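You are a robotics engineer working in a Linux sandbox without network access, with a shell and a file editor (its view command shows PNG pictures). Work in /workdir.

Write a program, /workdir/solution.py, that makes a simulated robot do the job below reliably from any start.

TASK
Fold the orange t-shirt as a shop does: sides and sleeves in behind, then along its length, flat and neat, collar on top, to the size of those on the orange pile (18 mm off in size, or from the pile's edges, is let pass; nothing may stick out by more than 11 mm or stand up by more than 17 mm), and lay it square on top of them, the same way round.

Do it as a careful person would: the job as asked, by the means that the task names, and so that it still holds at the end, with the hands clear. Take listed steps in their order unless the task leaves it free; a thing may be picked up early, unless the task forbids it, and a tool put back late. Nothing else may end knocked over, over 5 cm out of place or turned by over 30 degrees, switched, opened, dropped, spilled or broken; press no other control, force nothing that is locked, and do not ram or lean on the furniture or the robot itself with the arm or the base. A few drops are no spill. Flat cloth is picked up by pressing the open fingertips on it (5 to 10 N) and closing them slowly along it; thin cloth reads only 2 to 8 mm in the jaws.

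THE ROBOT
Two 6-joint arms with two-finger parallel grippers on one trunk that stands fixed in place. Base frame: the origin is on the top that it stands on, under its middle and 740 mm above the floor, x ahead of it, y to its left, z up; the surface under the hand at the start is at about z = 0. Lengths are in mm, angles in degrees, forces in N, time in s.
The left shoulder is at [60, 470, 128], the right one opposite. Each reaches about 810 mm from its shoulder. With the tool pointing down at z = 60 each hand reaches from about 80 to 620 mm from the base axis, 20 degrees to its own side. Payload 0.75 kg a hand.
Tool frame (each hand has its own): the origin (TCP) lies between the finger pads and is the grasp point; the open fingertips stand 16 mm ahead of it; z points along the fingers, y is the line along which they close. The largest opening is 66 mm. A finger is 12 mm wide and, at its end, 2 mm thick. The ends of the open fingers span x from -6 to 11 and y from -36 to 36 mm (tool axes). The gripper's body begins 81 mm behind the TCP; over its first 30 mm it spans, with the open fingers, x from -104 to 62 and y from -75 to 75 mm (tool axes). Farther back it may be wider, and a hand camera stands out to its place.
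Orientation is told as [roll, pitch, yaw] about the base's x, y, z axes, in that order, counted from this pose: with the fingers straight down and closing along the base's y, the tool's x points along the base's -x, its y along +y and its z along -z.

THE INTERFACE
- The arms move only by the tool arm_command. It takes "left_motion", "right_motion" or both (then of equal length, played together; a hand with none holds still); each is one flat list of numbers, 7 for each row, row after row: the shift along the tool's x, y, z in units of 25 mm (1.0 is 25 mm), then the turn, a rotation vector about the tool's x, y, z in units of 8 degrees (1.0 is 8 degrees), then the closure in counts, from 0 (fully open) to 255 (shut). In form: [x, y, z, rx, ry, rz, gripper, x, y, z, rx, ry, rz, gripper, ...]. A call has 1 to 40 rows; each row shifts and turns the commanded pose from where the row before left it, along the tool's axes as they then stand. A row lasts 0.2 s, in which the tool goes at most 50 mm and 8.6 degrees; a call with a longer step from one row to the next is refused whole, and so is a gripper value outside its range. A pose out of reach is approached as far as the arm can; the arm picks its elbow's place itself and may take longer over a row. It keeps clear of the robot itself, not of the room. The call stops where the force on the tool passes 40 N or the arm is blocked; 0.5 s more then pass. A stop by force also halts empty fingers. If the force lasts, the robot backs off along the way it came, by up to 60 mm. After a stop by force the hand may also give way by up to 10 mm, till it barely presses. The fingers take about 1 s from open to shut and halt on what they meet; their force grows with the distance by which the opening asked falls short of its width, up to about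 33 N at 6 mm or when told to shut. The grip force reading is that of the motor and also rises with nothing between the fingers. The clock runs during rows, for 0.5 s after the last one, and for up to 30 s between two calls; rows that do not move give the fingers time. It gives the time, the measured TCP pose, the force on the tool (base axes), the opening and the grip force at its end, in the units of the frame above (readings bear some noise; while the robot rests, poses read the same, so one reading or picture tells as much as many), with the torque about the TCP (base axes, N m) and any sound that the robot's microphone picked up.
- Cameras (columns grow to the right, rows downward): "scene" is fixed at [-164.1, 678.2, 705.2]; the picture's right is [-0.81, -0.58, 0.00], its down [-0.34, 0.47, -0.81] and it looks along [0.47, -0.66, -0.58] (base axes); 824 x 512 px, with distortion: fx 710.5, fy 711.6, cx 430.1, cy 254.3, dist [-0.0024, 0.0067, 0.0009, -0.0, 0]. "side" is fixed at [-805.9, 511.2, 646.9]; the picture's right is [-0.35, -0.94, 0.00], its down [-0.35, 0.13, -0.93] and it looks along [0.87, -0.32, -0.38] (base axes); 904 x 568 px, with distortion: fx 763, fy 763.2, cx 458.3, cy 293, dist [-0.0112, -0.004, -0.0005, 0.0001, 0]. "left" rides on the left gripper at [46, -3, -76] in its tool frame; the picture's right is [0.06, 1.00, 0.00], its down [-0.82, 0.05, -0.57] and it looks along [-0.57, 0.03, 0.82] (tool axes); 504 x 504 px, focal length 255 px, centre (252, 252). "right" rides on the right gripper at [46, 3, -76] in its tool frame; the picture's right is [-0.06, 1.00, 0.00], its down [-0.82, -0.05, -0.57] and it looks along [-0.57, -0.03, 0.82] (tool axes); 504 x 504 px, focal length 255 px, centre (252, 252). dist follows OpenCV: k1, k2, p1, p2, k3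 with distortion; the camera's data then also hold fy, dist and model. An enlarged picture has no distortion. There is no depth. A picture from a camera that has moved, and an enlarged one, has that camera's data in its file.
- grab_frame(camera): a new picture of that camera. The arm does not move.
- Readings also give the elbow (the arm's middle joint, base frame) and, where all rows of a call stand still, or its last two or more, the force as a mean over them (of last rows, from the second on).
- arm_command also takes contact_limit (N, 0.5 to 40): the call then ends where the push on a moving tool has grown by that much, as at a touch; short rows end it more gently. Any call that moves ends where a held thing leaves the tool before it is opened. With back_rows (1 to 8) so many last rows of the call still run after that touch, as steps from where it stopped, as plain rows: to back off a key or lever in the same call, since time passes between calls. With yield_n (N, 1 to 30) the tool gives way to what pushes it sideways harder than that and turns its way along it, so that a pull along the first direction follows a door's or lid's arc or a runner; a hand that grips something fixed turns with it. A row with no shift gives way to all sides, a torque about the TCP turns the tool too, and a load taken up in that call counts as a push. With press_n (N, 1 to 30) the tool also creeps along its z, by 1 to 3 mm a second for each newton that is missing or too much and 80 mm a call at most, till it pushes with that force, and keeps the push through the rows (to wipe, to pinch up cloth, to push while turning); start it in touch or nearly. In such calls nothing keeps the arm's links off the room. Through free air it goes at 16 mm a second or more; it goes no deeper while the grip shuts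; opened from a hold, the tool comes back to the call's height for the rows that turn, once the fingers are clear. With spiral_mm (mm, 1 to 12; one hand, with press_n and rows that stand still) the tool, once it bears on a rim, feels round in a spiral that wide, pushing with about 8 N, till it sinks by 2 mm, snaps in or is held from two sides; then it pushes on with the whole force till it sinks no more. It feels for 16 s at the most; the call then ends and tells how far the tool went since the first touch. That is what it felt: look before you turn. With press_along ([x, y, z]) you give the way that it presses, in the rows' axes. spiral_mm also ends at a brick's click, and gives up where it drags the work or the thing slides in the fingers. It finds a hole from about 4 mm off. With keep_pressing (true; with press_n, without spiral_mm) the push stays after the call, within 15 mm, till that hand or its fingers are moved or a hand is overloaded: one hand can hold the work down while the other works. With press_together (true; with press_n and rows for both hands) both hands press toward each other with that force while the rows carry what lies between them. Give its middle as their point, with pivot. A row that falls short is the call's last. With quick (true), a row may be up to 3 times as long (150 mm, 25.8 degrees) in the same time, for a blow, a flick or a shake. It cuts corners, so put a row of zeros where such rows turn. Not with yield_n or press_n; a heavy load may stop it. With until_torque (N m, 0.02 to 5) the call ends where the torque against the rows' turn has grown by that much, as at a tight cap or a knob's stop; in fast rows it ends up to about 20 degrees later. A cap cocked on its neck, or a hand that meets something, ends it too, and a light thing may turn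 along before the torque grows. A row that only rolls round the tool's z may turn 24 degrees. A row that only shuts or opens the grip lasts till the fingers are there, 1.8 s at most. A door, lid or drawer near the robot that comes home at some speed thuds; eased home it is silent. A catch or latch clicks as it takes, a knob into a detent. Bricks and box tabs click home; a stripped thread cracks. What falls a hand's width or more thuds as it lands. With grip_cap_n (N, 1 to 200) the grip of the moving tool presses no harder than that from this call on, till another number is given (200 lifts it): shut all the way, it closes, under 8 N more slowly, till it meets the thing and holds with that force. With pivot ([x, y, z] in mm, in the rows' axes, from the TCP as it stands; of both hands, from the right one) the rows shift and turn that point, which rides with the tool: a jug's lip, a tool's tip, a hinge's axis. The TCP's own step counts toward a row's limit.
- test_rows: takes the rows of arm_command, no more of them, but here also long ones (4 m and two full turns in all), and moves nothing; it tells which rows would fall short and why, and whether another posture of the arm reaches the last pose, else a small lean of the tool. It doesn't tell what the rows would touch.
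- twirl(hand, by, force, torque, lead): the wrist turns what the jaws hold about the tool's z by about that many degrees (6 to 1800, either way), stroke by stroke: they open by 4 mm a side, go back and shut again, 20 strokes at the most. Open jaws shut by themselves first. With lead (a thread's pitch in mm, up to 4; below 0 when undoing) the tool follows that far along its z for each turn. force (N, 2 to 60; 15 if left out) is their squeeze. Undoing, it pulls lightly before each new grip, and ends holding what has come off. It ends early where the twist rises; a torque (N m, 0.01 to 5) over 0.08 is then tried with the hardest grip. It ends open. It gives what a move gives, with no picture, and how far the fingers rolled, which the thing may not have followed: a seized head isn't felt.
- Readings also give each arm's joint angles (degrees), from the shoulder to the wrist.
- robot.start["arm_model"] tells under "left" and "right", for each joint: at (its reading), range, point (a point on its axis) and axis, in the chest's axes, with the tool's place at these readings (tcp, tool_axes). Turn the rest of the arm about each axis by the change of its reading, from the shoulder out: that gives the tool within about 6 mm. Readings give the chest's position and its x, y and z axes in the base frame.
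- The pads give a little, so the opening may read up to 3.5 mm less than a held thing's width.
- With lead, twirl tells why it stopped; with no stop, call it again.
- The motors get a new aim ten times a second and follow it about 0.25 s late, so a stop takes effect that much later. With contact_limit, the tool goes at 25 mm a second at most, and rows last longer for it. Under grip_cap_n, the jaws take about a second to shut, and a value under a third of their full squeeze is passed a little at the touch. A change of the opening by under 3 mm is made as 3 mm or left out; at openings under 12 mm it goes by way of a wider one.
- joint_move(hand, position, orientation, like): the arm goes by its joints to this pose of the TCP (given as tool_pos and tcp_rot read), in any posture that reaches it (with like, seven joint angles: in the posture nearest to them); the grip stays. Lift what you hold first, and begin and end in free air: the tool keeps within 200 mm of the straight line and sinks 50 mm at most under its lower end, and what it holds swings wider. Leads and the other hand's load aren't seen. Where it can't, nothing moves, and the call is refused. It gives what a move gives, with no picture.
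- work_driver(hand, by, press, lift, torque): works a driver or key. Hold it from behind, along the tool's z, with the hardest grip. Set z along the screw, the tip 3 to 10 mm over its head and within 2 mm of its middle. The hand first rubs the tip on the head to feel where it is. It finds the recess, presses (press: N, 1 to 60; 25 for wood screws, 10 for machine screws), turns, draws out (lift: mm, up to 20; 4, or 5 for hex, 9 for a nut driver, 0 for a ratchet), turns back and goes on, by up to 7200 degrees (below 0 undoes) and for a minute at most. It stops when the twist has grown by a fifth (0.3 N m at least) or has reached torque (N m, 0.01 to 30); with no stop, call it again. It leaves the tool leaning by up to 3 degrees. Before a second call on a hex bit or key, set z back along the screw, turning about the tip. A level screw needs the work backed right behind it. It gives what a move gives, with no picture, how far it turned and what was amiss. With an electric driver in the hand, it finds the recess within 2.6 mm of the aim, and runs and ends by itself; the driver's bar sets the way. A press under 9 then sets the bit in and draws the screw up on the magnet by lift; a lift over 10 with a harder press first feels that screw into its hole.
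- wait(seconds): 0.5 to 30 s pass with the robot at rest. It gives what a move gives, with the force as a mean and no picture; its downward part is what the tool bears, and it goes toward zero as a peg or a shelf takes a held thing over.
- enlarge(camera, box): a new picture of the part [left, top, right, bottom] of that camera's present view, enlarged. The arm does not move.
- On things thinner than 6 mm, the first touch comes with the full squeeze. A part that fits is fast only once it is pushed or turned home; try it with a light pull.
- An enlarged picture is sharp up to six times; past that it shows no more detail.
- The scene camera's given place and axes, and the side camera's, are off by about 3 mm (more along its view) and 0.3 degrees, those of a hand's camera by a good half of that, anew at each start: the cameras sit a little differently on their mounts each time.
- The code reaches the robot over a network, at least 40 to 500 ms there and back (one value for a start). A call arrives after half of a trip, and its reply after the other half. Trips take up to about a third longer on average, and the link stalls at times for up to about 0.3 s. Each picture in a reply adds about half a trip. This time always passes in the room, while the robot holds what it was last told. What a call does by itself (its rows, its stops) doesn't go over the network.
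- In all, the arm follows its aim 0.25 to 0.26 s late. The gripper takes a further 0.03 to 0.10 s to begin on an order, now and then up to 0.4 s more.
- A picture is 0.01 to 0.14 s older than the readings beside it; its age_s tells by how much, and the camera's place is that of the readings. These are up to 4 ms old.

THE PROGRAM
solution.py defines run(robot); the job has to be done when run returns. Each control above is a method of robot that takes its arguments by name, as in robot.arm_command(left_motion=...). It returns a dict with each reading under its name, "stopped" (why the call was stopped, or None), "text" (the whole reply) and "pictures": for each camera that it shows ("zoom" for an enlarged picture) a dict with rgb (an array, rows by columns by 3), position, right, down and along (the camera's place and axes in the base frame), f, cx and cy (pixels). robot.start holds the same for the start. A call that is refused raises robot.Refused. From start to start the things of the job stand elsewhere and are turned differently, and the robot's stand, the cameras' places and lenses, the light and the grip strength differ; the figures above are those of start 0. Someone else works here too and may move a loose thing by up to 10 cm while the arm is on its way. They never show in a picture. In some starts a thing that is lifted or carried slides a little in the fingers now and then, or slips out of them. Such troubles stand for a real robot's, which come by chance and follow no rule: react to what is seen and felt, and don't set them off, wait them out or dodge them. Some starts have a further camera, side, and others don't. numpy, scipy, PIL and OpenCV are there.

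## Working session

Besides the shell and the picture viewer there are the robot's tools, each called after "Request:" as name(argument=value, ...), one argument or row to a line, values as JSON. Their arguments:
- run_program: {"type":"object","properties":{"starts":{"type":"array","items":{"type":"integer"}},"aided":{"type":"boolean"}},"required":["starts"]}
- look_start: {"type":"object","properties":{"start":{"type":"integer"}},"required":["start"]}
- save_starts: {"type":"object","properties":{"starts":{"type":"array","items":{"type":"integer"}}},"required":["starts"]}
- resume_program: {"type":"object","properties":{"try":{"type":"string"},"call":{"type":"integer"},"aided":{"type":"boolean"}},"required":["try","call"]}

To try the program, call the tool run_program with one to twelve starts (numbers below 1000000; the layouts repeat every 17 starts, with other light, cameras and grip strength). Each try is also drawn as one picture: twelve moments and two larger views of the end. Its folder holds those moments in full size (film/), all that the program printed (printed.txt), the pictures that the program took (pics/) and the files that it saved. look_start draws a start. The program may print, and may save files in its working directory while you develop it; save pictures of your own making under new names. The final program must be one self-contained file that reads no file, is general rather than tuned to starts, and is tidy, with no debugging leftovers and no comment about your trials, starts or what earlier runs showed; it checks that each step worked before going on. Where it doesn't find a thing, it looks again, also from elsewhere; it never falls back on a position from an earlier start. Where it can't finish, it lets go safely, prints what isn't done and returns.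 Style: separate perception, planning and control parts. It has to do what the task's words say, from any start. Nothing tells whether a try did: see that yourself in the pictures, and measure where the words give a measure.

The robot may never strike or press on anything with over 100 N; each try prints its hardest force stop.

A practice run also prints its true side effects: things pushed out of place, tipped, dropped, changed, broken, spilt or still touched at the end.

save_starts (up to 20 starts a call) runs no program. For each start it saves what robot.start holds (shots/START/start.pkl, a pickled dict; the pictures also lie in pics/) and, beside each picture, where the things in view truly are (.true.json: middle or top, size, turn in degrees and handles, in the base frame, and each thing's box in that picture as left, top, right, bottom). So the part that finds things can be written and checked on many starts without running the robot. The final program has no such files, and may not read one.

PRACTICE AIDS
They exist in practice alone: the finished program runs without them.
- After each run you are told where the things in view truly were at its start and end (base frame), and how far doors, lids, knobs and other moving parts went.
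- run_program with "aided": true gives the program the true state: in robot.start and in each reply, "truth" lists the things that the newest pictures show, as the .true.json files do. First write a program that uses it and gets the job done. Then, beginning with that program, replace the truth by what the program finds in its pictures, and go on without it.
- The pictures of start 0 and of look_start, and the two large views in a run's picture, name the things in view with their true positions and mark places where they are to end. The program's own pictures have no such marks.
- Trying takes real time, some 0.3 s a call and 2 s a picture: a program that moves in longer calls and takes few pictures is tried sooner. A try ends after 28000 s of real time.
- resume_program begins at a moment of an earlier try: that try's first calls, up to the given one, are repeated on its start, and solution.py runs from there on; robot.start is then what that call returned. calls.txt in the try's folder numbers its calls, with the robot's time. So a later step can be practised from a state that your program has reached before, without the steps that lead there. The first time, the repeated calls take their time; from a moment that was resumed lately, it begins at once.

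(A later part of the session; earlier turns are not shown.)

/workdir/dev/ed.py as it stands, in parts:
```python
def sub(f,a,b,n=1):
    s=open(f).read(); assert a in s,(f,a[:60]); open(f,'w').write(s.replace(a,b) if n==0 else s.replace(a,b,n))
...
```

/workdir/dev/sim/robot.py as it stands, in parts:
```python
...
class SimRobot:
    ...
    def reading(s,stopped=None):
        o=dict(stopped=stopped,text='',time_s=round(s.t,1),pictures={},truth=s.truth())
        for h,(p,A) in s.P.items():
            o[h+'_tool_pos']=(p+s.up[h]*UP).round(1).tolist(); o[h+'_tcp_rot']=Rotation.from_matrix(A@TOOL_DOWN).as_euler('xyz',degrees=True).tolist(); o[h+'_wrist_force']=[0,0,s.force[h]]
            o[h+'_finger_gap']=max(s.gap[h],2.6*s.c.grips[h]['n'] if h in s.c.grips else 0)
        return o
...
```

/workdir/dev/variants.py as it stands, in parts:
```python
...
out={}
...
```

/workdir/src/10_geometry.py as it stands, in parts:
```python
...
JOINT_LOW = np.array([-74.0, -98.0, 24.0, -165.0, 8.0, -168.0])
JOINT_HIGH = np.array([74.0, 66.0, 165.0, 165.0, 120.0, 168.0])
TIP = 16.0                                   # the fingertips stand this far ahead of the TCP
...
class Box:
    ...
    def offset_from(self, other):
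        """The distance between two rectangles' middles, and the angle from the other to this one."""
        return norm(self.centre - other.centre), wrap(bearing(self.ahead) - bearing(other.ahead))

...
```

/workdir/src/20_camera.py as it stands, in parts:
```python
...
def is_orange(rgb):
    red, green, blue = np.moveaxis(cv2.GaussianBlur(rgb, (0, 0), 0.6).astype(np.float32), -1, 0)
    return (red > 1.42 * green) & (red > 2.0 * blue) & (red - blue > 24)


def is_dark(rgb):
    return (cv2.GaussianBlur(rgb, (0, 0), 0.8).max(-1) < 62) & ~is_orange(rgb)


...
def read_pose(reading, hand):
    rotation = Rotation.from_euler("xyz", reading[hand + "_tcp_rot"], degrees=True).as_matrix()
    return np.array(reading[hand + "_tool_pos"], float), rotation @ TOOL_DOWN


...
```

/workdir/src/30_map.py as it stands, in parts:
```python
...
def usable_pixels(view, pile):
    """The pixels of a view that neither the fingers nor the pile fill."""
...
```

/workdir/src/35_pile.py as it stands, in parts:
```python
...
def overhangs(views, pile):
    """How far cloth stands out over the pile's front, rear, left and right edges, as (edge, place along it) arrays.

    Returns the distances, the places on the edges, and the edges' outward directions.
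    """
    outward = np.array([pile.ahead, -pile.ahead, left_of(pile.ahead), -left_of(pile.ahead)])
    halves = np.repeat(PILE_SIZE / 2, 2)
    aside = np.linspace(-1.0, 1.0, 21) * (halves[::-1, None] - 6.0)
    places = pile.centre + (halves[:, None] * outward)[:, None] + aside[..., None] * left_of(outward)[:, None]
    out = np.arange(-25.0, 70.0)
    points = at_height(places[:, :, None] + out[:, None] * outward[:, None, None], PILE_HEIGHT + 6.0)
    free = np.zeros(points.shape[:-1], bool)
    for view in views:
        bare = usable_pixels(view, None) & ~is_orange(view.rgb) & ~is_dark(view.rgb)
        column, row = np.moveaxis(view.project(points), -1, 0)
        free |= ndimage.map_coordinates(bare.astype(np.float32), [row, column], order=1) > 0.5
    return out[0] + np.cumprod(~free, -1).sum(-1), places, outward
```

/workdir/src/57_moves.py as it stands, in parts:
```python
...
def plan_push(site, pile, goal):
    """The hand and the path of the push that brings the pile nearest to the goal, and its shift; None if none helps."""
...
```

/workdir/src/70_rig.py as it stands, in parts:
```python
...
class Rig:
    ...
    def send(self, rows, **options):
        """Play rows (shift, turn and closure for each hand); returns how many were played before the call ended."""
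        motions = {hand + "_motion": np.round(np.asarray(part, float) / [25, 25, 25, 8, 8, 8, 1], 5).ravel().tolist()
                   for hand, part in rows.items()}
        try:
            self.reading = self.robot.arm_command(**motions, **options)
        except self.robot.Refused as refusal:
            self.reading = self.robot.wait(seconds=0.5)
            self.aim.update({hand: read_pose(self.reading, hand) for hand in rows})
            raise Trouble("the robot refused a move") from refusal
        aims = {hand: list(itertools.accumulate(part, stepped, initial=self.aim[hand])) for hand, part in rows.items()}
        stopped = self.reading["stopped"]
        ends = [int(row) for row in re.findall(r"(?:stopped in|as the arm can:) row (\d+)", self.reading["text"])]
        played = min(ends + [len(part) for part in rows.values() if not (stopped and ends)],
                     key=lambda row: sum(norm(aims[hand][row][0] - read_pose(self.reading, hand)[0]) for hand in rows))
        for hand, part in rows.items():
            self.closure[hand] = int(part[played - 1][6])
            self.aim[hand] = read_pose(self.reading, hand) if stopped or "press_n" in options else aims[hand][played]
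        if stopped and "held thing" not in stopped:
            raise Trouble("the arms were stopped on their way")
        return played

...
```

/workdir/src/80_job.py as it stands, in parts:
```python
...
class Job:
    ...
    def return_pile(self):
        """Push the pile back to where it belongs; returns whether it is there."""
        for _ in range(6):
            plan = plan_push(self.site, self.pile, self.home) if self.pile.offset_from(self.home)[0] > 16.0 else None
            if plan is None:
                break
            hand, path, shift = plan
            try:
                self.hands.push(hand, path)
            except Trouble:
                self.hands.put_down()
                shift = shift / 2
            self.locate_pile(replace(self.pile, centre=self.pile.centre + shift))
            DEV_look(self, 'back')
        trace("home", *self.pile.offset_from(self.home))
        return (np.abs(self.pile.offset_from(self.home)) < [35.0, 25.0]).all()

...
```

```bash
cd /workdir && cat > /tmp/ed1.py <<'EOF'
exec(open('dev/ed.py').read())
sub('src/10_geometry.py','JOINT_HIGH = np.array([74.0, 66.0, 165.0,','JOINT_HIGH = np.array([74.0, 66.0, 154.0,')
sub('src/70_rig.py','''            self.aim[hand] = read_pose(self.reading, hand) if stopped or "press_n" in options else aims[hand][played]
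''','''            rebased = stopped or "press_n" in options or hand + " hand out of reach" in self.reading["text"]
            self.aim[hand] = read_pose(self.reading, hand) if rebased else aims[hand][played]
''')
sub('src/35_pile.py','''        bare = usable_pixels(view, None) & ~is_orange(view.rgb) & ~is_dark(view.rgb)
''','''        bare = usable_pixels(view, None) & ~ndimage.binary_fill_holes(is_orange(view.rgb)) & ~is_dark(view.rgb)
''')
sub('src/35_pile.py','''    return out[0] + np.cumprod(~free, -1).sum(-1), places, outward
''','''    solid = ndimage.binary_opening(~free, np.ones((1, 1, 5), bool))
    return np.where(solid, out + 1.0, out[0]).max(-1), places, outward
''')
sub('src/80_job.py','''        for _ in range(6):
            plan = plan_push(self.site, self.pile, self.home) if self.pile.offset_from(self.home)[0] > 16.0 else None
''','''        for count in range(6):
            near_enough = self.pile.offset_from(self.home)[0] < min(14.0 + 5.0 * count, 30.0)
            plan = None if near_enough else plan_push(self.site, self.pile, self.home)
''')
EOF
python3 /tmp/ed1.py; cat dev/ed.py; cat dev/e6.py dev/variants.py dev/recog.py; cat dev/t_common.py dev/e7.py dev/tb.sh; cat /tmp/t.py
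```

```text
def sub(f,a,b,n=1):
    s=open(f).read(); assert a in s,(f,a[:60]); open(f,'w').write(s.replace(a,b) if n==0 else s.replace(a,b,n))
def cut(f,a,b,new):
    s=open(f).read(); i=s.index(a); j=len(s) if b is None else s.index(b,i); open(f,'w').write(s[:i]+new+s[j:])

BASE=dict(time=380.,disc_tol=30.,stray_tol=20.,width_tol=40.,length_tol=50.,tuck_in=160.,tuck_up=165.,pat_min=8.,pat_in=2.,pat_open=40.)
def DEV_zoom(job,tag,centre=None,half=300.):
    if tag not in('first','strip','stacked','back'): return
    rig=job.rig
    if centre is None: P=job.top.grid.points()[job.top.mask]; centre=(P.min(0)+P.max(0))/2
    for name,pic in rig.robot.start['pictures'].items():
        if name in HANDS: continue
        v=View(name,pic,rig.calibration); px=v.project(np.vstack([at_height(centre+heading(np.arange(0,360,30.))*half,z) for z in(0.,70.)])); H,W=v.rgb.shape[:2]
        lo,hi=np.maximum(px.min(0),0),np.minimum(px.max(0),[W,H])
        if (hi-lo>40).all():
            try: rig.zoom(name,[*lo,*hi])
            except Exception as e: trace('zoom refused',e)
    trace('zoomed',tag); truth()
def DEV_look(job,tag): DEV_zoom(job,tag,job.pile.centre,185.)
def DEV_apply(V):
    global STRIP_WIDTH,TAPER,WAIST_ALLOWANCE
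    STRIP_WIDTH,TAPER=V.get('strip',(STRIP_WIDTH,TAPER)); WAIST_ALLOWANCE=V.get('waist_end',WAIST_ALLOWANCE)
    object.__setattr__(BY_WAIST,'grips',pair(V.get('waist',BY_WAIST.grips[0,0]),STRIP_WIDTH/2-V.get('waist_in',28.)))
    for name,holds in dict(hem=[BY_HEM],side=BY_SIDE.values(),waist_touch=[BY_WAIST],sleeve=[BY_SLEEVES]).items():
        for h in holds: object.__setattr__(h,'touch',replace(h.touch,**V.get(name,{})))
def experiment(rec):
    global trace, truth, V
    trace=rec.note
    def truth():
        for t in rec.truth or []:
            if t['name']=='orange t-shirt': rec.note('truth',np.array(t['own_corners']+[t['neck']]),100*t['lies_open'],t['top_z'])
            elif t['name'].startswith('folded'): rec.note('ptruth',np.array(t['centre']),t['yaw']+90)
    key=round(float(np.sum(np.array(rec.start['pictures']['scene']['position'])*[1,7,31])),1)
    V={**BASE,**VARIANTS.get(key,{})}; trace(VARIANTS.get(key))
    DEV_apply(V); job=Job(rec)
    try: job.run()
    except Trouble as t: trace('gave up',t); print('gave up',t); job.hands.put_down()
# usage: variants.py "{start: dict}" -> prints the table keyed by the scene camera's place
import sys,pickle,numpy as np
out={}
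for s,v in eval(sys.argv[1]).items():
    st=pickle.load(open(f'/workdir/shots/{s}/start.pkl','rb'))
    out[round(float(np.sum(np.array(st['pictures']['scene']['position'])*[1,7,31])),1)]=v
print('VARIANTS=',out)
exec(open('/workdir/dev/states.py').read()); exec(open('/workdir/dev/e6.py').read()); V=BASE
import multiprocessing as mp
S=[s for p in sys.argv[1:] for r in sorted(glob.glob('/workdir/runs/'+p)) if os.path.exists(r+'/log.pkl') for s in states(r.split('/')[-1]) if s['tag'] in('shake','lay','spread','hem','sleeve','trouble')]
def go(k):
    s=S[k]; n=Sighting(s['top']); marks=[]
    for g in spreading_grasps(n)[:2]:
        for p in g.points: marks.append((p[:2],(0,255,255) if g.hold is BY_HEM else (255,255,255)))
    return label(picture(s,150,720,marks),'c '*bool(n.collar)+(f'h{n.hem.width:.0f} ' if n.hem else '')+'UP '*n.face_up+'FLAT'*n.flat,(4,145))
with mp.get_context('fork').Pool(2) as p: show(p.map(go,range(len(S))),10)
STRIP=Box(np.array([333.4,-132.0]),heading(-128.9),480.,212.)
def air_fold(job,w=78.,at=3.):
    s=STRIP; grasp=Grasp(BY_WAIST,at_height(s.point(*pair(at,w).T),0.),bearing(s.ahead),True)
    job.hands.lay(plan_stacking(grasp,job.site.on_left,s,job.pile),BY_WAIST,job.pile)
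exec_=None
def restore(rec):
    import types
    S=STATE; st=dict(S['start']); now=rec.start
    for p in st['pictures'].values(): p['rgb']=np.zeros((568,904,3) if p['f']>740 else (512,824,3),'u1')
    rec.start=st; job=Job(rec); rig=job.rig
    rig.calibration.values=np.array(S['cal']); rig.reading=S['reading']; rig.aim={h:(np.array(a[0]),Rotation.from_matrix(np.array(a[1])).as_matrix()) for h,a in S['aim'].items()}
    rig.closure={h:0 for h in HANDS}
    mk=lambda d:Box(np.array(d['centre']),np.array(d['ahead']),244.,215.)
    job.pile,job.home=mk(S['pile']),mk(S['home']); job.mark=Print(job.pile.point(-9.,7.),job.pile.ahead,94.,94.,35.); job.found=job.pile,job.mark; job.site=Site(np.array(S['table']),job.pile,job.reach)
    rec.extra['cal']=rig.calibration.values; rec.extra['pile']=vars(job.pile); rec.extra['start']=S['start']
    return job
def snap(job,tag,centre,half=200.,zs=(0.,70.)):
    rig=job.rig
    for name,pic in rig.robot.start['pictures'].items():
        if name in HANDS: continue
        v=View(name,pic,rig.calibration); px=v.project(np.vstack([at_height(centre[:2]+heading(np.arange(0,360,30.))*half,z) for z in zs])); H,W=v.rgb.shape[:2]
        lo,hi=np.maximum(px.min(0),0),np.minimum(px.max(0),[W,H])
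        if (hi-lo>40).all(): rig.zoom(name,[*lo,*hi])
    trace('snap',tag)
def mid(job): return (job.rig.tip('left')+job.rig.tip('right'))/2
def orbit(job,box,z=50.):
    """Close pictures of a packet from above and from its sides."""
    rig=job.rig
    job.hands.look_at(spots_around([box.centre],150.,z),2); trace('snap','top'); truth()
    snap(job,'end',box.centre,170.)
def experiment(rec):
    global trace, truth, V
    trace=rec.note
    def truth():
        for t in rec.truth or []:
            if t['name']=='orange t-shirt': rec.note('truth',np.array(t['own_corners']+[t['neck']]),100*t['lies_open'],t['top_z'])
            elif t['name'].startswith('folded'): rec.note('ptruth',np.array(t['centre']),t['yaw']+90)
    V=dict(BASE); globals().update(DEV_look=lambda job,tag:snap(job,tag,job.pile.centre,185.),DEV_zoom=lambda *a:0); job=restore(rec)
    try: trial(job)
    except Trouble as t: print('trouble',t)
#!/bin/bash
cd /workdir; dev/build.sh dev/rec.py dev/base.py ${S:-dev/s5.py} dev/e7.py dev/t_common.py /tmp/t.py
def trial(job):
    air_fold(job)
    job.tidy()
    start=job.pile
    for shift in ([130.,-20.],[215.,95.]):
        job.home=replace(start,centre=start.centre+shift); job.return_pile()
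    job.look_at_packet()
```

```bash
cd /workdir && cat src/20_camera* src/30_map* src/40_shirt*
```

```text
# =============================================================================
# Perception: cameras
# =============================================================================

class Grid:
    """A top-down raster of the table: rows run along -x and columns along -y."""

    def __init__(self, low, high, step):
        self.step = float(step)
        self.corner = np.array(high, float)
        self.shape = tuple(np.ceil((self.corner - low) / step).astype(int) + 1)

    def to_table(self, pixels):
        return self.corner - np.asarray(pixels, float)[..., ::-1] * self.step

    def to_pixels(self, points):
        return ((self.corner - np.asarray(points)[..., :2]) / self.step)[..., ::-1]

    def points(self):
        rows, columns = np.indices(self.shape)
        return self.to_table(np.stack([columns, rows], -1))

    def fill(self, polygon):
        mask = np.zeros(self.shape, np.uint8)
        cv2.fillPoly(mask, [np.round(self.to_pixels(polygon) * 16).astype(np.int32)], 1, shift=4)
        return mask > 0

    def sample(self, image, points):
        column, row = np.moveaxis(self.to_pixels(points), -1, 0)
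        return ndimage.map_coordinates(image.astype(np.float32), [row, column], order=1, mode="nearest")

    def disc(self, radius):
        size = 2 * int(round(radius / self.step)) + 1
        return cv2.getStructuringElement(cv2.MORPH_ELLIPSE, (size, size))

    def morph(self, mask, operation, radius):
        return cv2.morphologyEx(mask.astype(np.uint8), operation, self.disc(radius)) > 0


def is_orange(rgb):
    red, green, blue = np.moveaxis(cv2.GaussianBlur(rgb, (0, 0), 0.6).astype(np.float32), -1, 0)
    return (red > 1.42 * green) & (red > 2.0 * blue) & (red - blue > 24)


def is_dark(rgb):
    return (cv2.GaussianBlur(rgb, (0, 0), 0.8).max(-1) < 62) & ~is_orange(rgb)


class Calibration:
    """Corrections for the arms' joint readings and for each camera's mount."""
    JOINT_SPREAD = np.array([1.0, 0.6, 0.6, 2.5, 2.0, 2.5])
    HAND_MOUNT_SPREAD = np.array([1.5, 1.5, 1.5, 0.15, 0.15, 0.15])
    FIXED_MOUNT_SPREAD = np.array([3.0, 3.0, 3.0, 0.3, 0.3, 0.3])

    def __init__(self, start):
        self.cameras = list(HANDS) + [name for name in start["pictures"] if name not in HANDS]
        self.spread = np.array([self.JOINT_SPREAD] * 2 + [self.HAND_MOUNT_SPREAD] * 2
                               + [self.FIXED_MOUNT_SPREAD] * (len(self.cameras) - 2))
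        self.values = np.zeros_like(self.spread)
        self.mounts = {}
        for hand in HANDS:
            tcp, axes = read_pose(start, hand)
            position, camera = told_pose(start["pictures"][hand])
            self.mounts[hand] = axes.T @ (position - tcp), axes.T @ camera

    def joint_offsets(self, hand):
        return self.values[HANDS.index(hand)]

    def camera_on_tool(self, hand, tcp, axes):
        shift, mount = self.mounts[hand]
        return tcp + axes @ shift, axes @ mount

    def camera_pose(self, name, position, axes):
        """The true place and axes of a camera, from those that it tells."""
        if name in HANDS:
            shift, mount = self.mounts[name]
            tool = axes @ mount.T
            joints = inverse(name, position - tool @ shift, tool)
            position, axes = self.camera_on_tool(name, *forward(name, joints + self.joint_offsets(name)))
        error = self.values[2 + self.cameras.index(name)]
        return position + axes @ error[:3], axes @ from_rotvec(error[3:])


def read_pose(reading, hand):
    rotation = Rotation.from_euler("xyz", reading[hand + "_tcp_rot"], degrees=True).as_matrix()
    return np.array(reading[hand + "_tool_pos"], float), rotation @ TOOL_DOWN


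def told_pose(picture):
    axes = np.column_stack([picture["right"], picture["down"], picture["along"]])
    return np.array(picture["position"], float), Rotation.from_matrix(axes).as_matrix()


class View:
    """One picture, with the camera that took it."""

    def __init__(self, name, picture, calibration):
        self.name = name
        self.rgb = np.ascontiguousarray(picture["rgb"], np.uint8)
        self.focal = np.array([picture["f"], picture.get("fy", picture["f"])], float)
        self.middle = np.array([picture["cx"], picture["cy"]], float) - 0.5
        self.whole = self.rgb.shape[:2] == (504, 504) and self.focal[0] < 300
        self.told = told_pose(picture)
        if "dist" in picture:
            matrix = np.array([[self.focal[0], 0, self.middle[0]], [0, self.focal[1], self.middle[1]], [0, 0, 1]])
            self.rgb = cv2.undistort(self.rgb, matrix, np.array(picture["dist"], float))
        self.recalibrate(calibration)

    def recalibrate(self, calibration):
        self.position, self.axes = calibration.camera_pose(self.name, *self.told)

    def project(self, points):
        local = (points - self.position) @ self.axes
        pixels = local[..., :2] / np.maximum(local[..., 2:], 1e-3) * self.focal + self.middle
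        return np.clip(pixels, -1e4, 1e4)

    def shows(self, point):
        column, row = np.round(self.project(point)).astype(int)
        inside = 0 <= row < self.rgb.shape[0] and 0 <= column < self.rgb.shape[1]
        return inside and (self.name not in HANDS or HAND_WINDOW[row, column] > 0)

    def rays(self, pixels):
        flat = (np.asarray(pixels, float) - self.middle) / self.focal
        return unit(at_height(flat, 1.0) @ self.axes.T)

    def on_plane(self, pixels, z):
        rays = self.rays(pixels)
        return (self.position + rays * ((z - self.position[2]) / np.minimum(rays[..., 2:], -1e-3)))[..., :2]

    def top_down(self, image, grid, z, outside=0):
        """An image of this view as it falls on the plane at height z."""
        pixels = self.project(at_height(grid.points(), z)).astype(np.float32)
        return cv2.remap(image, pixels, None, cv2.INTER_LINEAR, borderValue=outside)


def cloth_features(view, height=35.0):
    """SIFT features on the cloth in a top-down copy of the view: places, descriptors, camera rays."""
    spots = np.argwhere(is_orange(view.rgb))[::7, ::-1]
    places = view.on_plane(spots, height)
    places = places[norm(places - [250.0, 0.0]) < 750]
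    if len(places) < 100:
        return None
    grid = Grid(places.min(0) - 30, places.max(0) + 30, 1.2)
    image = view.top_down(view.rgb, grid, height)
    mask = cv2.dilate(cv2.morphologyEx(is_orange(image).astype(np.uint8), cv2.MORPH_CLOSE,
                                       np.ones((51, 51), np.uint8)), grid.disc(3))
    mask[grid.morph(grid.morph(is_dark(image), cv2.MORPH_OPEN, 14), cv2.MORPH_DILATE, 12)] = 0
    grey = image[..., 0] // 2 + image[..., 1] // 2
    sift = cv2.SIFT_create(contrastThreshold=0.008, edgeThreshold=8)
    points = list({point.pt: point for point in sift.detect(grey, mask) if point.size >= 2.6}.values())
    if len(points) < 10:
        return None
    for point in points:
        point.angle = 0.0
    points, descriptors = sift.compute(grey, points)
    places = grid.to_table([point.pt for point in points])
    descriptors = np.sqrt(descriptors / np.maximum(descriptors.sum(1, keepdims=True), 1e-6))
    return places, descriptors, unit(at_height(places, height) - view.position) @ view.axes


def match_features(first, second, most=40):
    """Index pairs of features that look alike and lie near each other."""
    likeness = first[1] @ second[1].T
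    likeness[norm(first[0][:, None] - second[0]) > 110] = 0.0
    best = likeness.argmax(1)
    runner_up, winner = np.sqrt(np.maximum(2 - 2 * np.sort(likeness, 1)[:, -2:].T, 1e-9))
    good = (likeness.argmax(0)[best] == np.arange(len(best))) & (winner < 0.75 * runner_up) & (winner < 0.5)
    chosen = np.nonzero(good)[0]
    chosen = chosen[np.argsort((winner / runner_up)[chosen])[:most]]
    return (chosen, best[chosen]) if len(chosen) >= 6 else None


def calibrate(calibration, views):
    """Fit the corrections so that all views agree on the cloth; returns the share of matches that do."""
    features = [cloth_features(view) for view in views]
    index, rays = [], []
    for i, j in itertools.combinations([k for k, found in enumerate(features) if found], 2):
        pair = match_features(features[i], features[j])
        if pair:
            index += [(i, j)] * len(pair[0])
            rays.append(np.stack([features[i][2][pair[0]], features[j][2][pair[1]]], 1))
    if len(index) < 60:
        return 0.0
    index, rays = np.array(index), np.concatenate(rays)

    def mismatch(values):
        calibration.values = values.reshape(-1, 6)
        poses = [calibration.camera_pose(view.name, *view.told) for view in views]
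        origin, axes = (np.array(part)[index] for part in zip(*poses))
        ray = np.einsum("nkij,nkj->nki", axes, rays)
        slope = ray[..., :2] / ray[..., 2:]
        hit = origin[..., :2] + slope * (35.0 - origin[..., 2:])
        gap, parallax = hit[:, 0] - hit[:, 1], slope[:, 0] - slope[:, 1]
        rise = -np.sum(gap * parallax, 1) / (np.sum(parallax ** 2, 1) + 50.0 ** -2)
        return np.column_stack([gap + parallax * rise[:, None], rise / 50.0])

    values, spread = calibration.values.ravel().copy(), calibration.spread.ravel()
    for scale in (40, 25, 15, 8, 5, 3, 2, 2, 2):
        error = mismatch(values)
        weight = np.repeat(0.35 / (1 + (norm(error) / scale) ** 2), 3)
        slopes = np.column_stack([(mismatch(values + step) - error).ravel() / 0.01
                                  for step in 0.01 * np.eye(len(values))]) * weight[:, None]
        values = values - np.linalg.solve(slopes.T @ slopes + np.diag(spread ** -2.0),
                                          slopes.T @ (error.ravel() * weight) + values / spread ** 2)
    agreement = np.mean(norm(mismatch(values)) < 3.0)
    for view in views:
        view.recalibrate(calibration)
    return agreement


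# =============================================================================
# Perception: the cloth from above
# =============================================================================

TABLE_GRID = Grid((-250.0, -700.0), (850.0, 700.0), 2.0)
# The part of a hand camera's picture that the open fingers leave free.
CLEAR_OF_FINGERS = np.array([(2, 2), (501, 2), (501, 218), (337, 184), (324, 228), (398, 450), (398, 501),
                             (96, 501), (96, 450), (181, 222), (174, 189), (2, 228)], np.int32)
HAND_WINDOW = cv2.fillPoly(np.zeros((504, 504), np.uint8), [CLEAR_OF_FINGERS], 1)


class TopView:
    """Several views merged on a horizontal plane: where there is cloth, and what it looks like."""

    def __init__(self, views, grid=TABLE_GRID, z=3.0, pile=None):
        self.grid, self.pile = grid, pile
        points = at_height(grid.points(), z)
        self.rgb = np.zeros(grid.shape + (3,), np.uint8)
        self.detail, cloth, bare = np.zeros((3,) + grid.shape, np.float32)
        self.seen = np.zeros(grid.shape, bool)
        for view in views:
            orange, usable = is_orange(view.rgb), usable_pixels(view, pile)
            pixels = view.project(points).astype(np.float32)
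            layers = np.dstack([orange & usable, ~orange & ~is_dark(view.rgb) & usable, usable]).astype(np.float32)
            is_cloth, is_bare, is_seen = np.moveaxis(cv2.remap(layers, pixels, None, cv2.INTER_LINEAR), -1, 0)
            sight = view.position - points
            detail = view.focal[0] * sight[..., 2] ** 2 / norm(sight) ** 3 * (is_seen > 0.5)
            detail *= np.where(is_cloth + is_bare > 0.5, 1.0, 0.3)
            cloth += is_cloth * detail ** 2
            bare += is_bare * detail ** 2
            better = detail > self.detail
            self.rgb[better] = cv2.remap(view.rgb, pixels, None, cv2.INTER_LINEAR)[better]
            self.detail[better] = detail[better]
        self.seen = self.detail > 0
        self.orange = cloth > 1.5 * bare
        self.cloth = ndimage.binary_fill_holes(grid.morph(self.orange, cv2.MORPH_CLOSE, 3))
        self.mask = largest_patch(self.cloth)

    def shows_cloth(self, area=8000.0):
        return self.mask.sum() * self.grid.step ** 2 > area

    def places(self):
        return self.grid.points()[self.mask][::150]

    def unseen_rim(self):
        """The places next to the cloth that no view shows, but for those that the pile hides."""
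        places = self.grid.points()[self.grid.morph(self.mask, cv2.MORPH_DILATE, 8) & ~self.seen & ~self.mask]
        return places[(depth_inside(self.pile.corners(45.0), places) < 0) & (norm(places) > 70.0)]


def usable_pixels(view, pile):
    """The pixels of a view that neither the fingers nor the pile fill."""
    usable = HAND_WINDOW.copy() if view.name in HANDS and view.whole else np.ones(view.rgb.shape[:2], np.uint8)
    if pile is not None:
        solid = np.concatenate([at_height(pile.corners(14), z) for z in (0.0, 44.0)])
        if ((solid - view.position) @ view.axes[:, 2] > 20).all():
            cv2.fillConvexPoly(usable, cv2.convexHull(view.project(solid).astype(np.int32)), 0)
    return usable > 0


def largest_patch(mask):
    labels, count = ndimage.label(mask)
    return labels == 1 + np.bincount(labels.ravel())[1:].argmax() if count else mask


def find_table(views):
    """The table top as a convex, anticlockwise polygon: what has the colour of the ground before the robot."""
    grid = Grid((-350.0, -850.0), (1000.0, 850.0), 6.0)
    x, y = np.moveaxis(grid.points(), -1, 0)
    before_robot = (x > 80) & (x < 450) & (np.abs(y) < 350)
    votes, seen = np.zeros(grid.shape), np.zeros(grid.shape)
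    for view in views:
        rgb = view.top_down(cv2.GaussianBlur(view.rgb, (0, 0), 1.2), grid, 0.0)
        free = HAND_WINDOW & ~cv2.dilate(is_orange(view.rgb).astype(np.uint8), np.ones((7, 7), np.uint8))
        free = view.top_down(free * 255, grid, 0.0) > 250
        sample = free & before_robot & ~is_dark(rgb)
        if sample.sum() > 500:
            shade = np.log(rgb + 4.0).mean(-1)
            tint = np.log(rgb + 4.0) - shade[..., None]
            votes += free & (norm(tint - np.median(tint[sample], 0)) < 0.045) & (np.abs(shade - np.median(shade[sample])) < 0.55)
            seen += free
    top = largest_patch(grid.morph(votes > 0.55 * seen, cv2.MORPH_OPEN, 20))
    hull = cv2.convexHull(grid.points()[top].astype(np.float32))
    return cv2.approxPolyDP(hull, 10.0, True)[:, 0].astype(float)


# =============================================================================
# Perception: the shirt's shape
# =============================================================================

# One half of the flat shirt, as (along, across) from its middle; `along` runs towards the collar.
HEM_CORNER, ARMPIT, CUFF = np.array([-242.0, 168.0]), np.array([34.0, 168.0]), np.array([24.0, 207.0])
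SLEEVE_TIP, SHOULDER_END, NECK_POINT = np.array([116.0, 265.0]), np.array([194.0, 149.0]), np.array([242.0, 56.0])
HALF_PATTERN = np.array([HEM_CORNER, ARMPIT, CUFF, SLEEVE_TIP, SHOULDER_END, NECK_POINT, (231.0, 32.0), (227.0, 10.0)])
DISC_ALONG = 115.0
SHIRT_LENGTH = NECK_POINT[0] - HEM_CORNER[0]


def both_halves(half):
    """A closed, anticlockwise polygon from its left half, given from the hem up."""
    return np.vstack([half * [1, -1], half[::-1]])


def mirrored(point, side):
    return np.asarray(point) * [1, side]


class Outline:
    """Evenly spaced points round an anticlockwise polygon, with their outward normals."""
    STEP = 4.0

    def __init__(self, polygon):
        ring = np.vstack([polygon, polygon[:1]])
        self.points = resample(ring, max(int(norm(np.diff(ring, axis=0)).sum() / self.STEP), 12))[:-1]
        self.normals = -left_of(unit(np.roll(self.points, -2, 0) - np.roll(self.points, 2, 0)))

    @classmethod
    def of(cls, top, mask=None):
        """The outline of the cloth in a top view; `real` tells where its edge was seen."""
        mask = top.mask if mask is None else mask
        contour = max(cv2.findContours(mask.astype(np.uint8), cv2.RETR_EXTERNAL, cv2.CHAIN_APPROX_NONE)[0], key=len)
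        polygon = ndimage.gaussian_filter1d(top.grid.to_table(contour[:, 0]), 1.0, axis=0, mode="wrap")
        outline = cls(polygon if cv2.contourArea(polygon.astype(np.float32), True) > 0 else polygon[::-1])
        outline.points += outline.normals * top.grid.step / 2
        outline.real = top.grid.sample(top.seen, outline.points + 7 * outline.normals) > 0.5
        return outline

    def sharpness(self, reach=24.0):
        """By how many degrees the outline turns round each point, and the direction in which that corner points."""
        steps = int(reach / self.STEP)
        before = unit(self.points - np.roll(self.points, steps, 0))
        after = unit(np.roll(self.points, -steps, 0) - self.points)
        return wrap(bearing(after) - bearing(before)), -left_of(unit(before + after))


PATTERN_POLYGON = both_halves(HALF_PATTERN)
PATTERN = Outline(PATTERN_POLYGON)
_along, _across = PATTERN.points.T
PARTS = {"whole": np.ones(len(_along), bool), "collar": (_along > SHOULDER_END[0]) & (np.abs(_across) < 130)}
for _side in (1, -1):
    PARTS["half", _side] = _side * _across > -NECK_POINT[1] - 5
    PARTS["shoulder", _side] = PARTS["half", _side] & (_along > CUFF[0] - 1)


class PatternMatcher:
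    """Lays the pattern of the flat shirt, or a part of it, on an outline."""

    def __init__(self, top):
        self.outline = Outline.of(top)
        self.points, self.normals = self.outline.points[self.outline.real], self.outline.normals[self.outline.real]
        self.tree = cKDTree(np.hstack([self.points, 22.0 * self.normals]))

    def nearest(self, frame, part):
        """For the pattern's points: their places, the outline's like points, and how far off these are."""
        places, normals = frame.point(*PATTERN.points[part].T), PATTERN.normals[part] @ frame.axes()
        distance, index = self.tree.query(np.hstack([places, 22.0 * normals]))
        return places, index, distance

    def support(self, frame, part, tolerance=9.0):
        """The share of a part of the pattern that the outline follows."""
        return np.mean(self.nearest(frame, PARTS[part])[2] < tolerance)

    def refine(self, frame, part):
        for scale in (14, 10, 8, 6, 5, 5):
            places, index, distance = self.nearest(frame, PARTS[part])
            weight = 1 / (1 + (distance / scale) ** 2)
            normals, lever = self.normals[index], left_of(places - frame.centre) / 200.0
            slopes = np.column_stack([normals, np.sum(normals * lever, 1)]) * weight[:, None]
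            misses = np.sum((self.points[index] - places) * normals, 1) * weight
            step = np.linalg.solve(slopes.T @ slopes + 0.05 * np.eye(3), slopes.T @ misses)
            frame = shirt_frame(frame.centre + step[:2], bearing(frame.ahead) + np.degrees(step[2] / 200.0))
        return frame

    def guesses(self, part, count=10):
        """Places of the pattern that many pairs of like edges vote for."""
        model, facing = PATTERN.points[PARTS[part]][::2], bearing(PATTERN.normals[PARTS[part]][::2])
        middle = model.mean(0)
        grid = Grid(self.points.min(0) - 300, self.points.max(0) + 300, 8.0)
        peaks = []
        for angle in np.arange(0.0, 360.0, 4.0):
            axes = shirt_frame(np.zeros(2), angle).axes()
            seen, known = np.nonzero(np.abs(wrap(bearing(self.normals)[:, None] - facing - angle)) < 14)
            column, row = np.round(grid.to_pixels(self.points[seen] - (model[known] - middle) @ axes)).astype(int).T
            keep = (np.minimum(row, column) >= 0) & (row < grid.shape[0]) & (column < grid.shape[1])
            votes = np.bincount(row[keep] * grid.shape[1] + column[keep], minlength=np.prod(grid.shape))
            votes = cv2.GaussianBlur(votes.reshape(grid.shape).astype(np.float32), (0, 0), 0.9)
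            best = np.unravel_index(votes.argmax(), grid.shape)
            peaks.append((votes[best], shirt_frame(grid.to_table(best[::-1]) - middle @ axes, angle)))
        chosen = []
        for _, frame in sorted(peaks, key=lambda peak: -peak[0]):
            if all(frame.ahead @ other.ahead < 0.985 for other in chosen):
                chosen.append(frame)
        return chosen[:count]

    def fit(self, part):
        """The place of the shirt that suits a part of its pattern best."""
        frames = [self.refine(frame, part) for frame in self.guesses(part)]
        return max(frames, key=lambda frame: self.support(frame, part) + 0.5 * self.support(frame, "whole"))

    def sleeve_tip(self, frame, side):
        """The end of a sleeve on the outline, whether it lies flat or crumpled; None if it is missing."""
        offsets = frame.local(self.points) * [1, side] - SLEEVE_TIP
        near = (norm(offsets) < 125.0) & (offsets[:, 0] > -75.0)
        if not near.any():
            return None
        return self.points[near][(offsets[near] @ [0.1, 1.0] - 0.2 * norm(offsets[near])).argmax()]


def shirt_frame(centre, angle):
    return Box(centre, heading(angle), SHIRT_LENGTH, 2 * HEM_CORNER[1])


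def fingers_fit(top, wanted, closing, opening, reach=45.0):
    """The place nearest to the wanted one where both open fingertips come down on the cloth."""
    depth = ndimage.distance_transform_edt(top.mask) * top.grid.step - top.grid.step / 2
    offsets = np.mgrid[-reach:reach + 1:1.5, -reach:reach + 1:1.5].reshape(2, -1).T
    along = heading(closing)
    ends = np.array([way * opening / 2 * along + aside * left_of(along) for way in (1, -1) for aside in (-5.0, 5.0)])
    inside = top.grid.sample(depth, wanted + offsets[:, None] + ends).min(1)
    return at_height(wanted + offsets[(norm(offsets) + 12.0 * np.maximum(2.5 - inside, 0)).argmin()], 0.0)


def find_collar(matcher):
    """The shirt's frame as its collar or a shoulder shows it, and whether the collar lies flat; None in a heap."""
    needs = {"collar": (8.0, 0.85), ("shoulder", 1): (10.0, 0.78), ("shoulder", -1): (10.0, 0.78)}
    best = 0.0, None, False
    for anchor in PARTS:
        frame = matcher.fit(anchor)
        own = {part: matcher.refine(frame, part) for part in needs}
        flat = [part for part, (tolerance, share) in needs.items() if matcher.support(own[part], part, tolerance) > share]
        if flat:
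            frame = own[flat[0]]
            score = matcher.support(frame, "whole", 16.0) + 0.1 * len(flat)
            if score > best[0] and np.mean(depth_inside(frame.corners(110.0), matcher.points) > 0) > 0.97:
                best = score, frame, "collar" in flat
    return best[1:]


def find_hems(outline):
    """Frames for the straight edges between two square corners that could be the hem, the likeliest first."""
    points, count = outline.points, len(outline.points)
    sharp = outline.sharpness(32.0)[0]
    corners = np.nonzero((sharp > 48.0) & (sharp == ndimage.maximum_filter1d(sharp, 13, mode="wrap")))[0]
    found = []
    for first, last in itertools.permutations(corners, 2):
        width = norm(points[last] - points[first])
        if 255.0 < width < 352.0:
            ahead = left_of(unit(points[last] - points[first]))
            frame = Box((points[first] + points[last]) / 2 - HEM_CORNER[0] * ahead, ahead, SHIRT_LENGTH, width)
            between = (first + np.arange((last - first) % count)) % count
            edge = frame.local(points[between])[:, 0] - HEM_CORNER[0]
            sides = np.array([points[(first - 28) % count] - points[first], points[(last + 28) % count] - points[last]])
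            slant = np.abs(wrap(bearing(sides) - bearing(ahead))).max()
            if (np.abs(edge).max() < 26.0 and slant < 30.0 and frame.local(points)[:, 0].max() > 45.0
                    and outline.real[between].mean() > 0.8):
                found.append((np.abs(edge).mean() + slant / 3 + abs(width - 2 * HEM_CORNER[1]) / 6, frame))
    return [frame for _, frame in sorted(found, key=lambda option: option[0])]


def face_up(top, frame, presumed):
    """Whether the print shows where it would on a shirt that lies so with its front up; as presumed if none shows."""
    value = top.rgb.max(-1)
    at_a_fold = top.grid.morph(top.mask, cv2.MORPH_CLOSE, 56) & (value > 1.05 * np.median(value[top.mask]))
    offset = frame.local(top.grid.points()) - [DISC_ALONG, 0.0]
    on_disc = norm(offset) < DISC_RADIUS + 25
    on_text = (np.abs(offset + [TEXT_BELOW_DISC, 0.0]) < np.array(TEXT_SIZE) / 2 + 14).all(-1)
    printed = ~top.orange & (top.grid.morph(top.mask, cv2.MORPH_ERODE, 5) | (at_a_fold & on_disc))
    whole, in_place, text = (np.sum(printed & part) * top.grid.step ** 2 for part in (True, on_disc | on_text, on_text))
    return presumed if whole < 200 else bool(text > 300 and in_place > 0.7 * whole)


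def print_offset(top, frame):
    """How far the printed disc is from where it belongs in a frame, in the frame's axes; None if it isn't seen whole."""
    near = norm(top.grid.points() - frame.point(DISC_ALONG, 0.0)) < 130.0
    disc, score = find_disc(top.rgb * near[..., None], top.grid)
    return frame.local(disc) - [DISC_ALONG, 0.0] if score > 0.5 else None


BODY = both_halves(np.array([(-195.0, 138.0), (165.0, 138.0), (222.0, 62.0), (205.0, 30.0)]))


def find_flat(top, hem):
    """The frame of a shirt whose whole body lies spread, face up, from this hem on; None if it doesn't."""
    offset = print_offset(top, hem)
    if offset is None or abs(offset[0]) > 50.0 or abs(offset[1]) > 45.0 or hem.width < 300.0:
        return None
    disc = hem.point(DISC_ALONG + offset[0], offset[1])
    ahead = unit(disc - hem.point(HEM_CORNER[0], 0.0))
    frame = shirt_frame(disc - DISC_ALONG * ahead, bearing(ahead))
    bare = top.grid.fill(frame.point(*BODY.T)) & top.seen & ~top.mask
    beyond = top.mask & ~top.grid.morph(top.grid.fill(frame.point(*PATTERN_POLYGON.T)), cv2.MORPH_DILATE, 36)
    trace("flat", offset, bare.sum() * 4, beyond.sum() * 4)
    return frame if (bare | beyond).sum() * top.grid.step ** 2 < 500 else None


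class Sighting:
    """What a top view shows of the unfolded shirt: frames for its collar end and its hem, where these are found."""

    def __init__(self, top, presumed_up=False):
        self.top, self.matcher = top, PatternMatcher(top)
        self.collar, collar_flat = find_collar(self.matcher)
        hems = [hem for hem in find_hems(self.matcher.outline)
                if self.collar is None or (np.abs(hem.offset_from(self.collar)) < [90.0, 35.0]).all()]
        self.hem = hems[0] if hems else None
        self.flat = self.hem and find_flat(top, self.hem)
        self.face_up = any(face_up(top, frame, presumed_up and not collar_flat) for frame in (self.flat, self.hem, self.collar) if frame)
```

```bash
cd /workdir && export OMP_NUM_THREADS=1 && time python3 dev/recog.py '014*' 2>&1 | tail -5; head -50 dev/sim/job.py; ls dev dev/sim
```

```text
    return self._map_async(func, iterable, mapstar, chunksize).get()
           ~~~~~~~~~~~~~~~~~~~~~~~~~~~~~~~~~~~~~~~~~~~~~~~~~~~~~~~^^
    raise self._value
TypeError: can't multiply sequence by non-int of type 'NoneType'
# usage: job.py state layouts...   closed loop on the surrogate
exec(open('/workdir/dev/sim/robot.py').read()); exec(open('/workdir/dev/sim/lab.py').read().split('\n',1)[1]); import traceback
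SRC=''.join(open(f).read() for f in sorted(glob.glob('/workdir/src/*.py')))+open('/workdir/dev/e6.py').read()
def initial(kind,n,kw):
    table,pc,pa,heap=WORLDS[n%17]; rng=np.random.default_rng(n); c=Cloth(**kw); heap=np.array(heap,float).reshape(-1,3).mean(0)
    if kind=='heap':
        c.place(shirt_frame(heap[:2],rng.uniform(0,360)),rng.random()<.5); p=c.X[rng.integers(c.inner)]*[1,1,0]
        c.pinch({'left':(p,down(0))}); c.move({'left':[p,at_height(heap,560.),at_height(heap+rng.normal(0,40,3),250.),at_height(heap+rng.normal(0,30,3),70.)]},450); c.release()
    return c
def go(job):
    kind,n,var=job; out=[]; ims=[]; G={}; exec(compile(SRC,'sol','exec'),G); G['calibrate']=lambda *a:1.0; t0=time.time()
    c=initial(kind,n,ENS[var.get('cloth',n%4)]); G['V']={**G['BASE'],**var}; G['DEV_apply'](G['V'])
    if kind!='heap':
        table,pc,pa,heap=WORLDS[n%17]; site=G['Site'](table,G['Box'](np.array(pc,float),heading(pa) if np.ndim(pa)==0 else np.array(pa),244.,215.),G['Reach']())
        c.place(site.placements.best(site.laying_cost(G['BY_HEM'],HANDS[n%2]))[0],kind=='up')
    r=SimRobot(n%17,c,slop=1.5,seed=n); r.extra={}; r.warn=lambda *a:(out.append('! '+fmt(*a)) if not out[-1].startswith('! '+a[0]) else 0)
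    def trace(*a):
        out.append(fmt(round(r.t),*a)); open(f'/tmp/job{n}.txt','w').write('\n'.join(out))
        if time.time()-t0>150: raise RuntimeError('slow')
        if a[0] in('inspect','packet'):
            X=c.X; mid=(X.min(0)+X.max(0))[:2]/2; final=a[0]=='packet'
            ims.append(label(ortho(c,c.pile.centre if final else mid,340 if final else 680,170,bearing(c.pile.ahead) if final else 0),fmt(n,round(r.t),a[0] if final else a[1])))
            if final: out.append('RESULT '+fmt(box_of(c,c.pile),c.X[:,2].max()-41))
    G['DEV_zoom']=G['DEV_look']=lambda *a:0
    G['trace']=trace; G['truth']=lambda:0; out.append('')
    try: j=G['Job'](r); j.run()
    except G['Trouble'] as t: out.append('GAVE UP '+str(t))
    except Exception: out.append('ERROR '+traceback.format_exc()[-700:])
    out.append('END '+fmt(r.t,'pile',*c.pile.offset_from(r.home),box_of(c,c.pile),'real',time.time()-t0)); open(f'/tmp/job{n}.txt','w').write('\n'.join(out)); pickle.dump(ims,open(f'/tmp/job{n}.pkl','wb'))
    print(n,*[o for o in out if o.startswith(('!','RES','GAVE','ERR','END')) or 'trouble' in o.split()[1:2]],sep=' | ',flush=True); return ims
if __name__=='__main__':
    var=eval(os.environ.get('VAR','{}')); R=pmap(go,[(sys.argv[1],int(n),var) for n in sys.argv[2:]]); show(sum(R,[]),9)
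dev:
ba.py
base.py
build.sh
common.py
dry5.py
dry6.py
e1.py
e2.py
e3.py
e4.py
e5.py
e6.py
e7.py
ed.py
env.py
fake.py
fit1.py
kin.py
lib0.py
mock.py
old
ortho.py
packets.py
pinches.py
rec.py
recog.py
s5.py
seq.py
sheet.py
sim
state.py
states.py
surv.py
t_common.py
tb.sh
tops.py
tv.py
variants.py
worlds.pkl
zoom.py

dev/sim:
cloth.py
jit.py
job.py
kernels.py
lab.py
replay.py
robot.py
stack.py
t1.py
t2.py
t3.py
t4.py
real	0m25.511s
user	0m26.940s
sys	0m2.544s
```

```bash
cd /workdir && export OMP_NUM_THREADS=1 && sed -i "s/'FLAT'\*n.flat/'FLAT'*bool(n.flat)/" dev/recog.py && time python3 dev/recog.py '014*' 2>&1 | tail -5; cp /tmp/a.png /tmp/recog.png; time python3 dev/sim/job.py up 0 1 2 3 2>&1 | cut -c1-900
```

```text
0 | RESULT [-132,108,-115,117] 35 | END 124 pile 0 0 [-133,108,-115,117] real 50
2 | ! pile at post | ! pile at post | RESULT [-135,105,-106,131] 42 | END 144 pile 212 0 [-135,105,-106,131] real 48
3 | ERROR ook_at_packet
  File "/workdir/dev/sim/job.py", line 19, in trace
    if time.time()-t0>150: raise RuntimeError('slow')
                           ^^^^^^^^^^^^^^^^^^^^^^^^^^
RuntimeError: slow

During handling of the above exception, another exception occurred:

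Traceback (most recent call last):
  File "/workdir/dev/sim/job.py", line 26, in go
    try: j=G['Job'](r); j.run()
                        ~~~~~^^
  File "sol", line 2421, in run
  File "sol", line 2358, in return_pile
  File "sol", line 1798, in plan_push
  File "/workdir/dev/sim/job.py", line 19, in trace
    if time.time()-t0>150: raise RuntimeError('slow')
                           ^^^^^^^^^^^^^^^^^^^^^^^^^^
RuntimeError: slow
 | END 133 pile 157 0 [-37,-4,27,58] real 161
1 | RESULT [51,84,43,79] 26 | ERROR Traceback (most recent call last):
  File "/workdir/dev/sim/job.py", line 26, in go
    try: j=G['Job'](r); j.run()
                        ~~~~~^^
  File "sol", line 2421, in run
  File "sol", line 2363, in return_pile
  File "sol", line 2021, in push
  File "/workdir/dev/sim/job.py", line 19, in trace
    if time.time()-t0>150: raise RuntimeError('slow')
                           ^^^^^^^^^^^^^^^^^^^^^^^^^^
RuntimeError: slow
 | END 144 pile 17 0 [60,91,23,53] real 274
real	0m17.480s
user	0m32.739s
sys	0m0.642s

real	4m34.980s
user	8m37.680s
sys	0m8.313s
```

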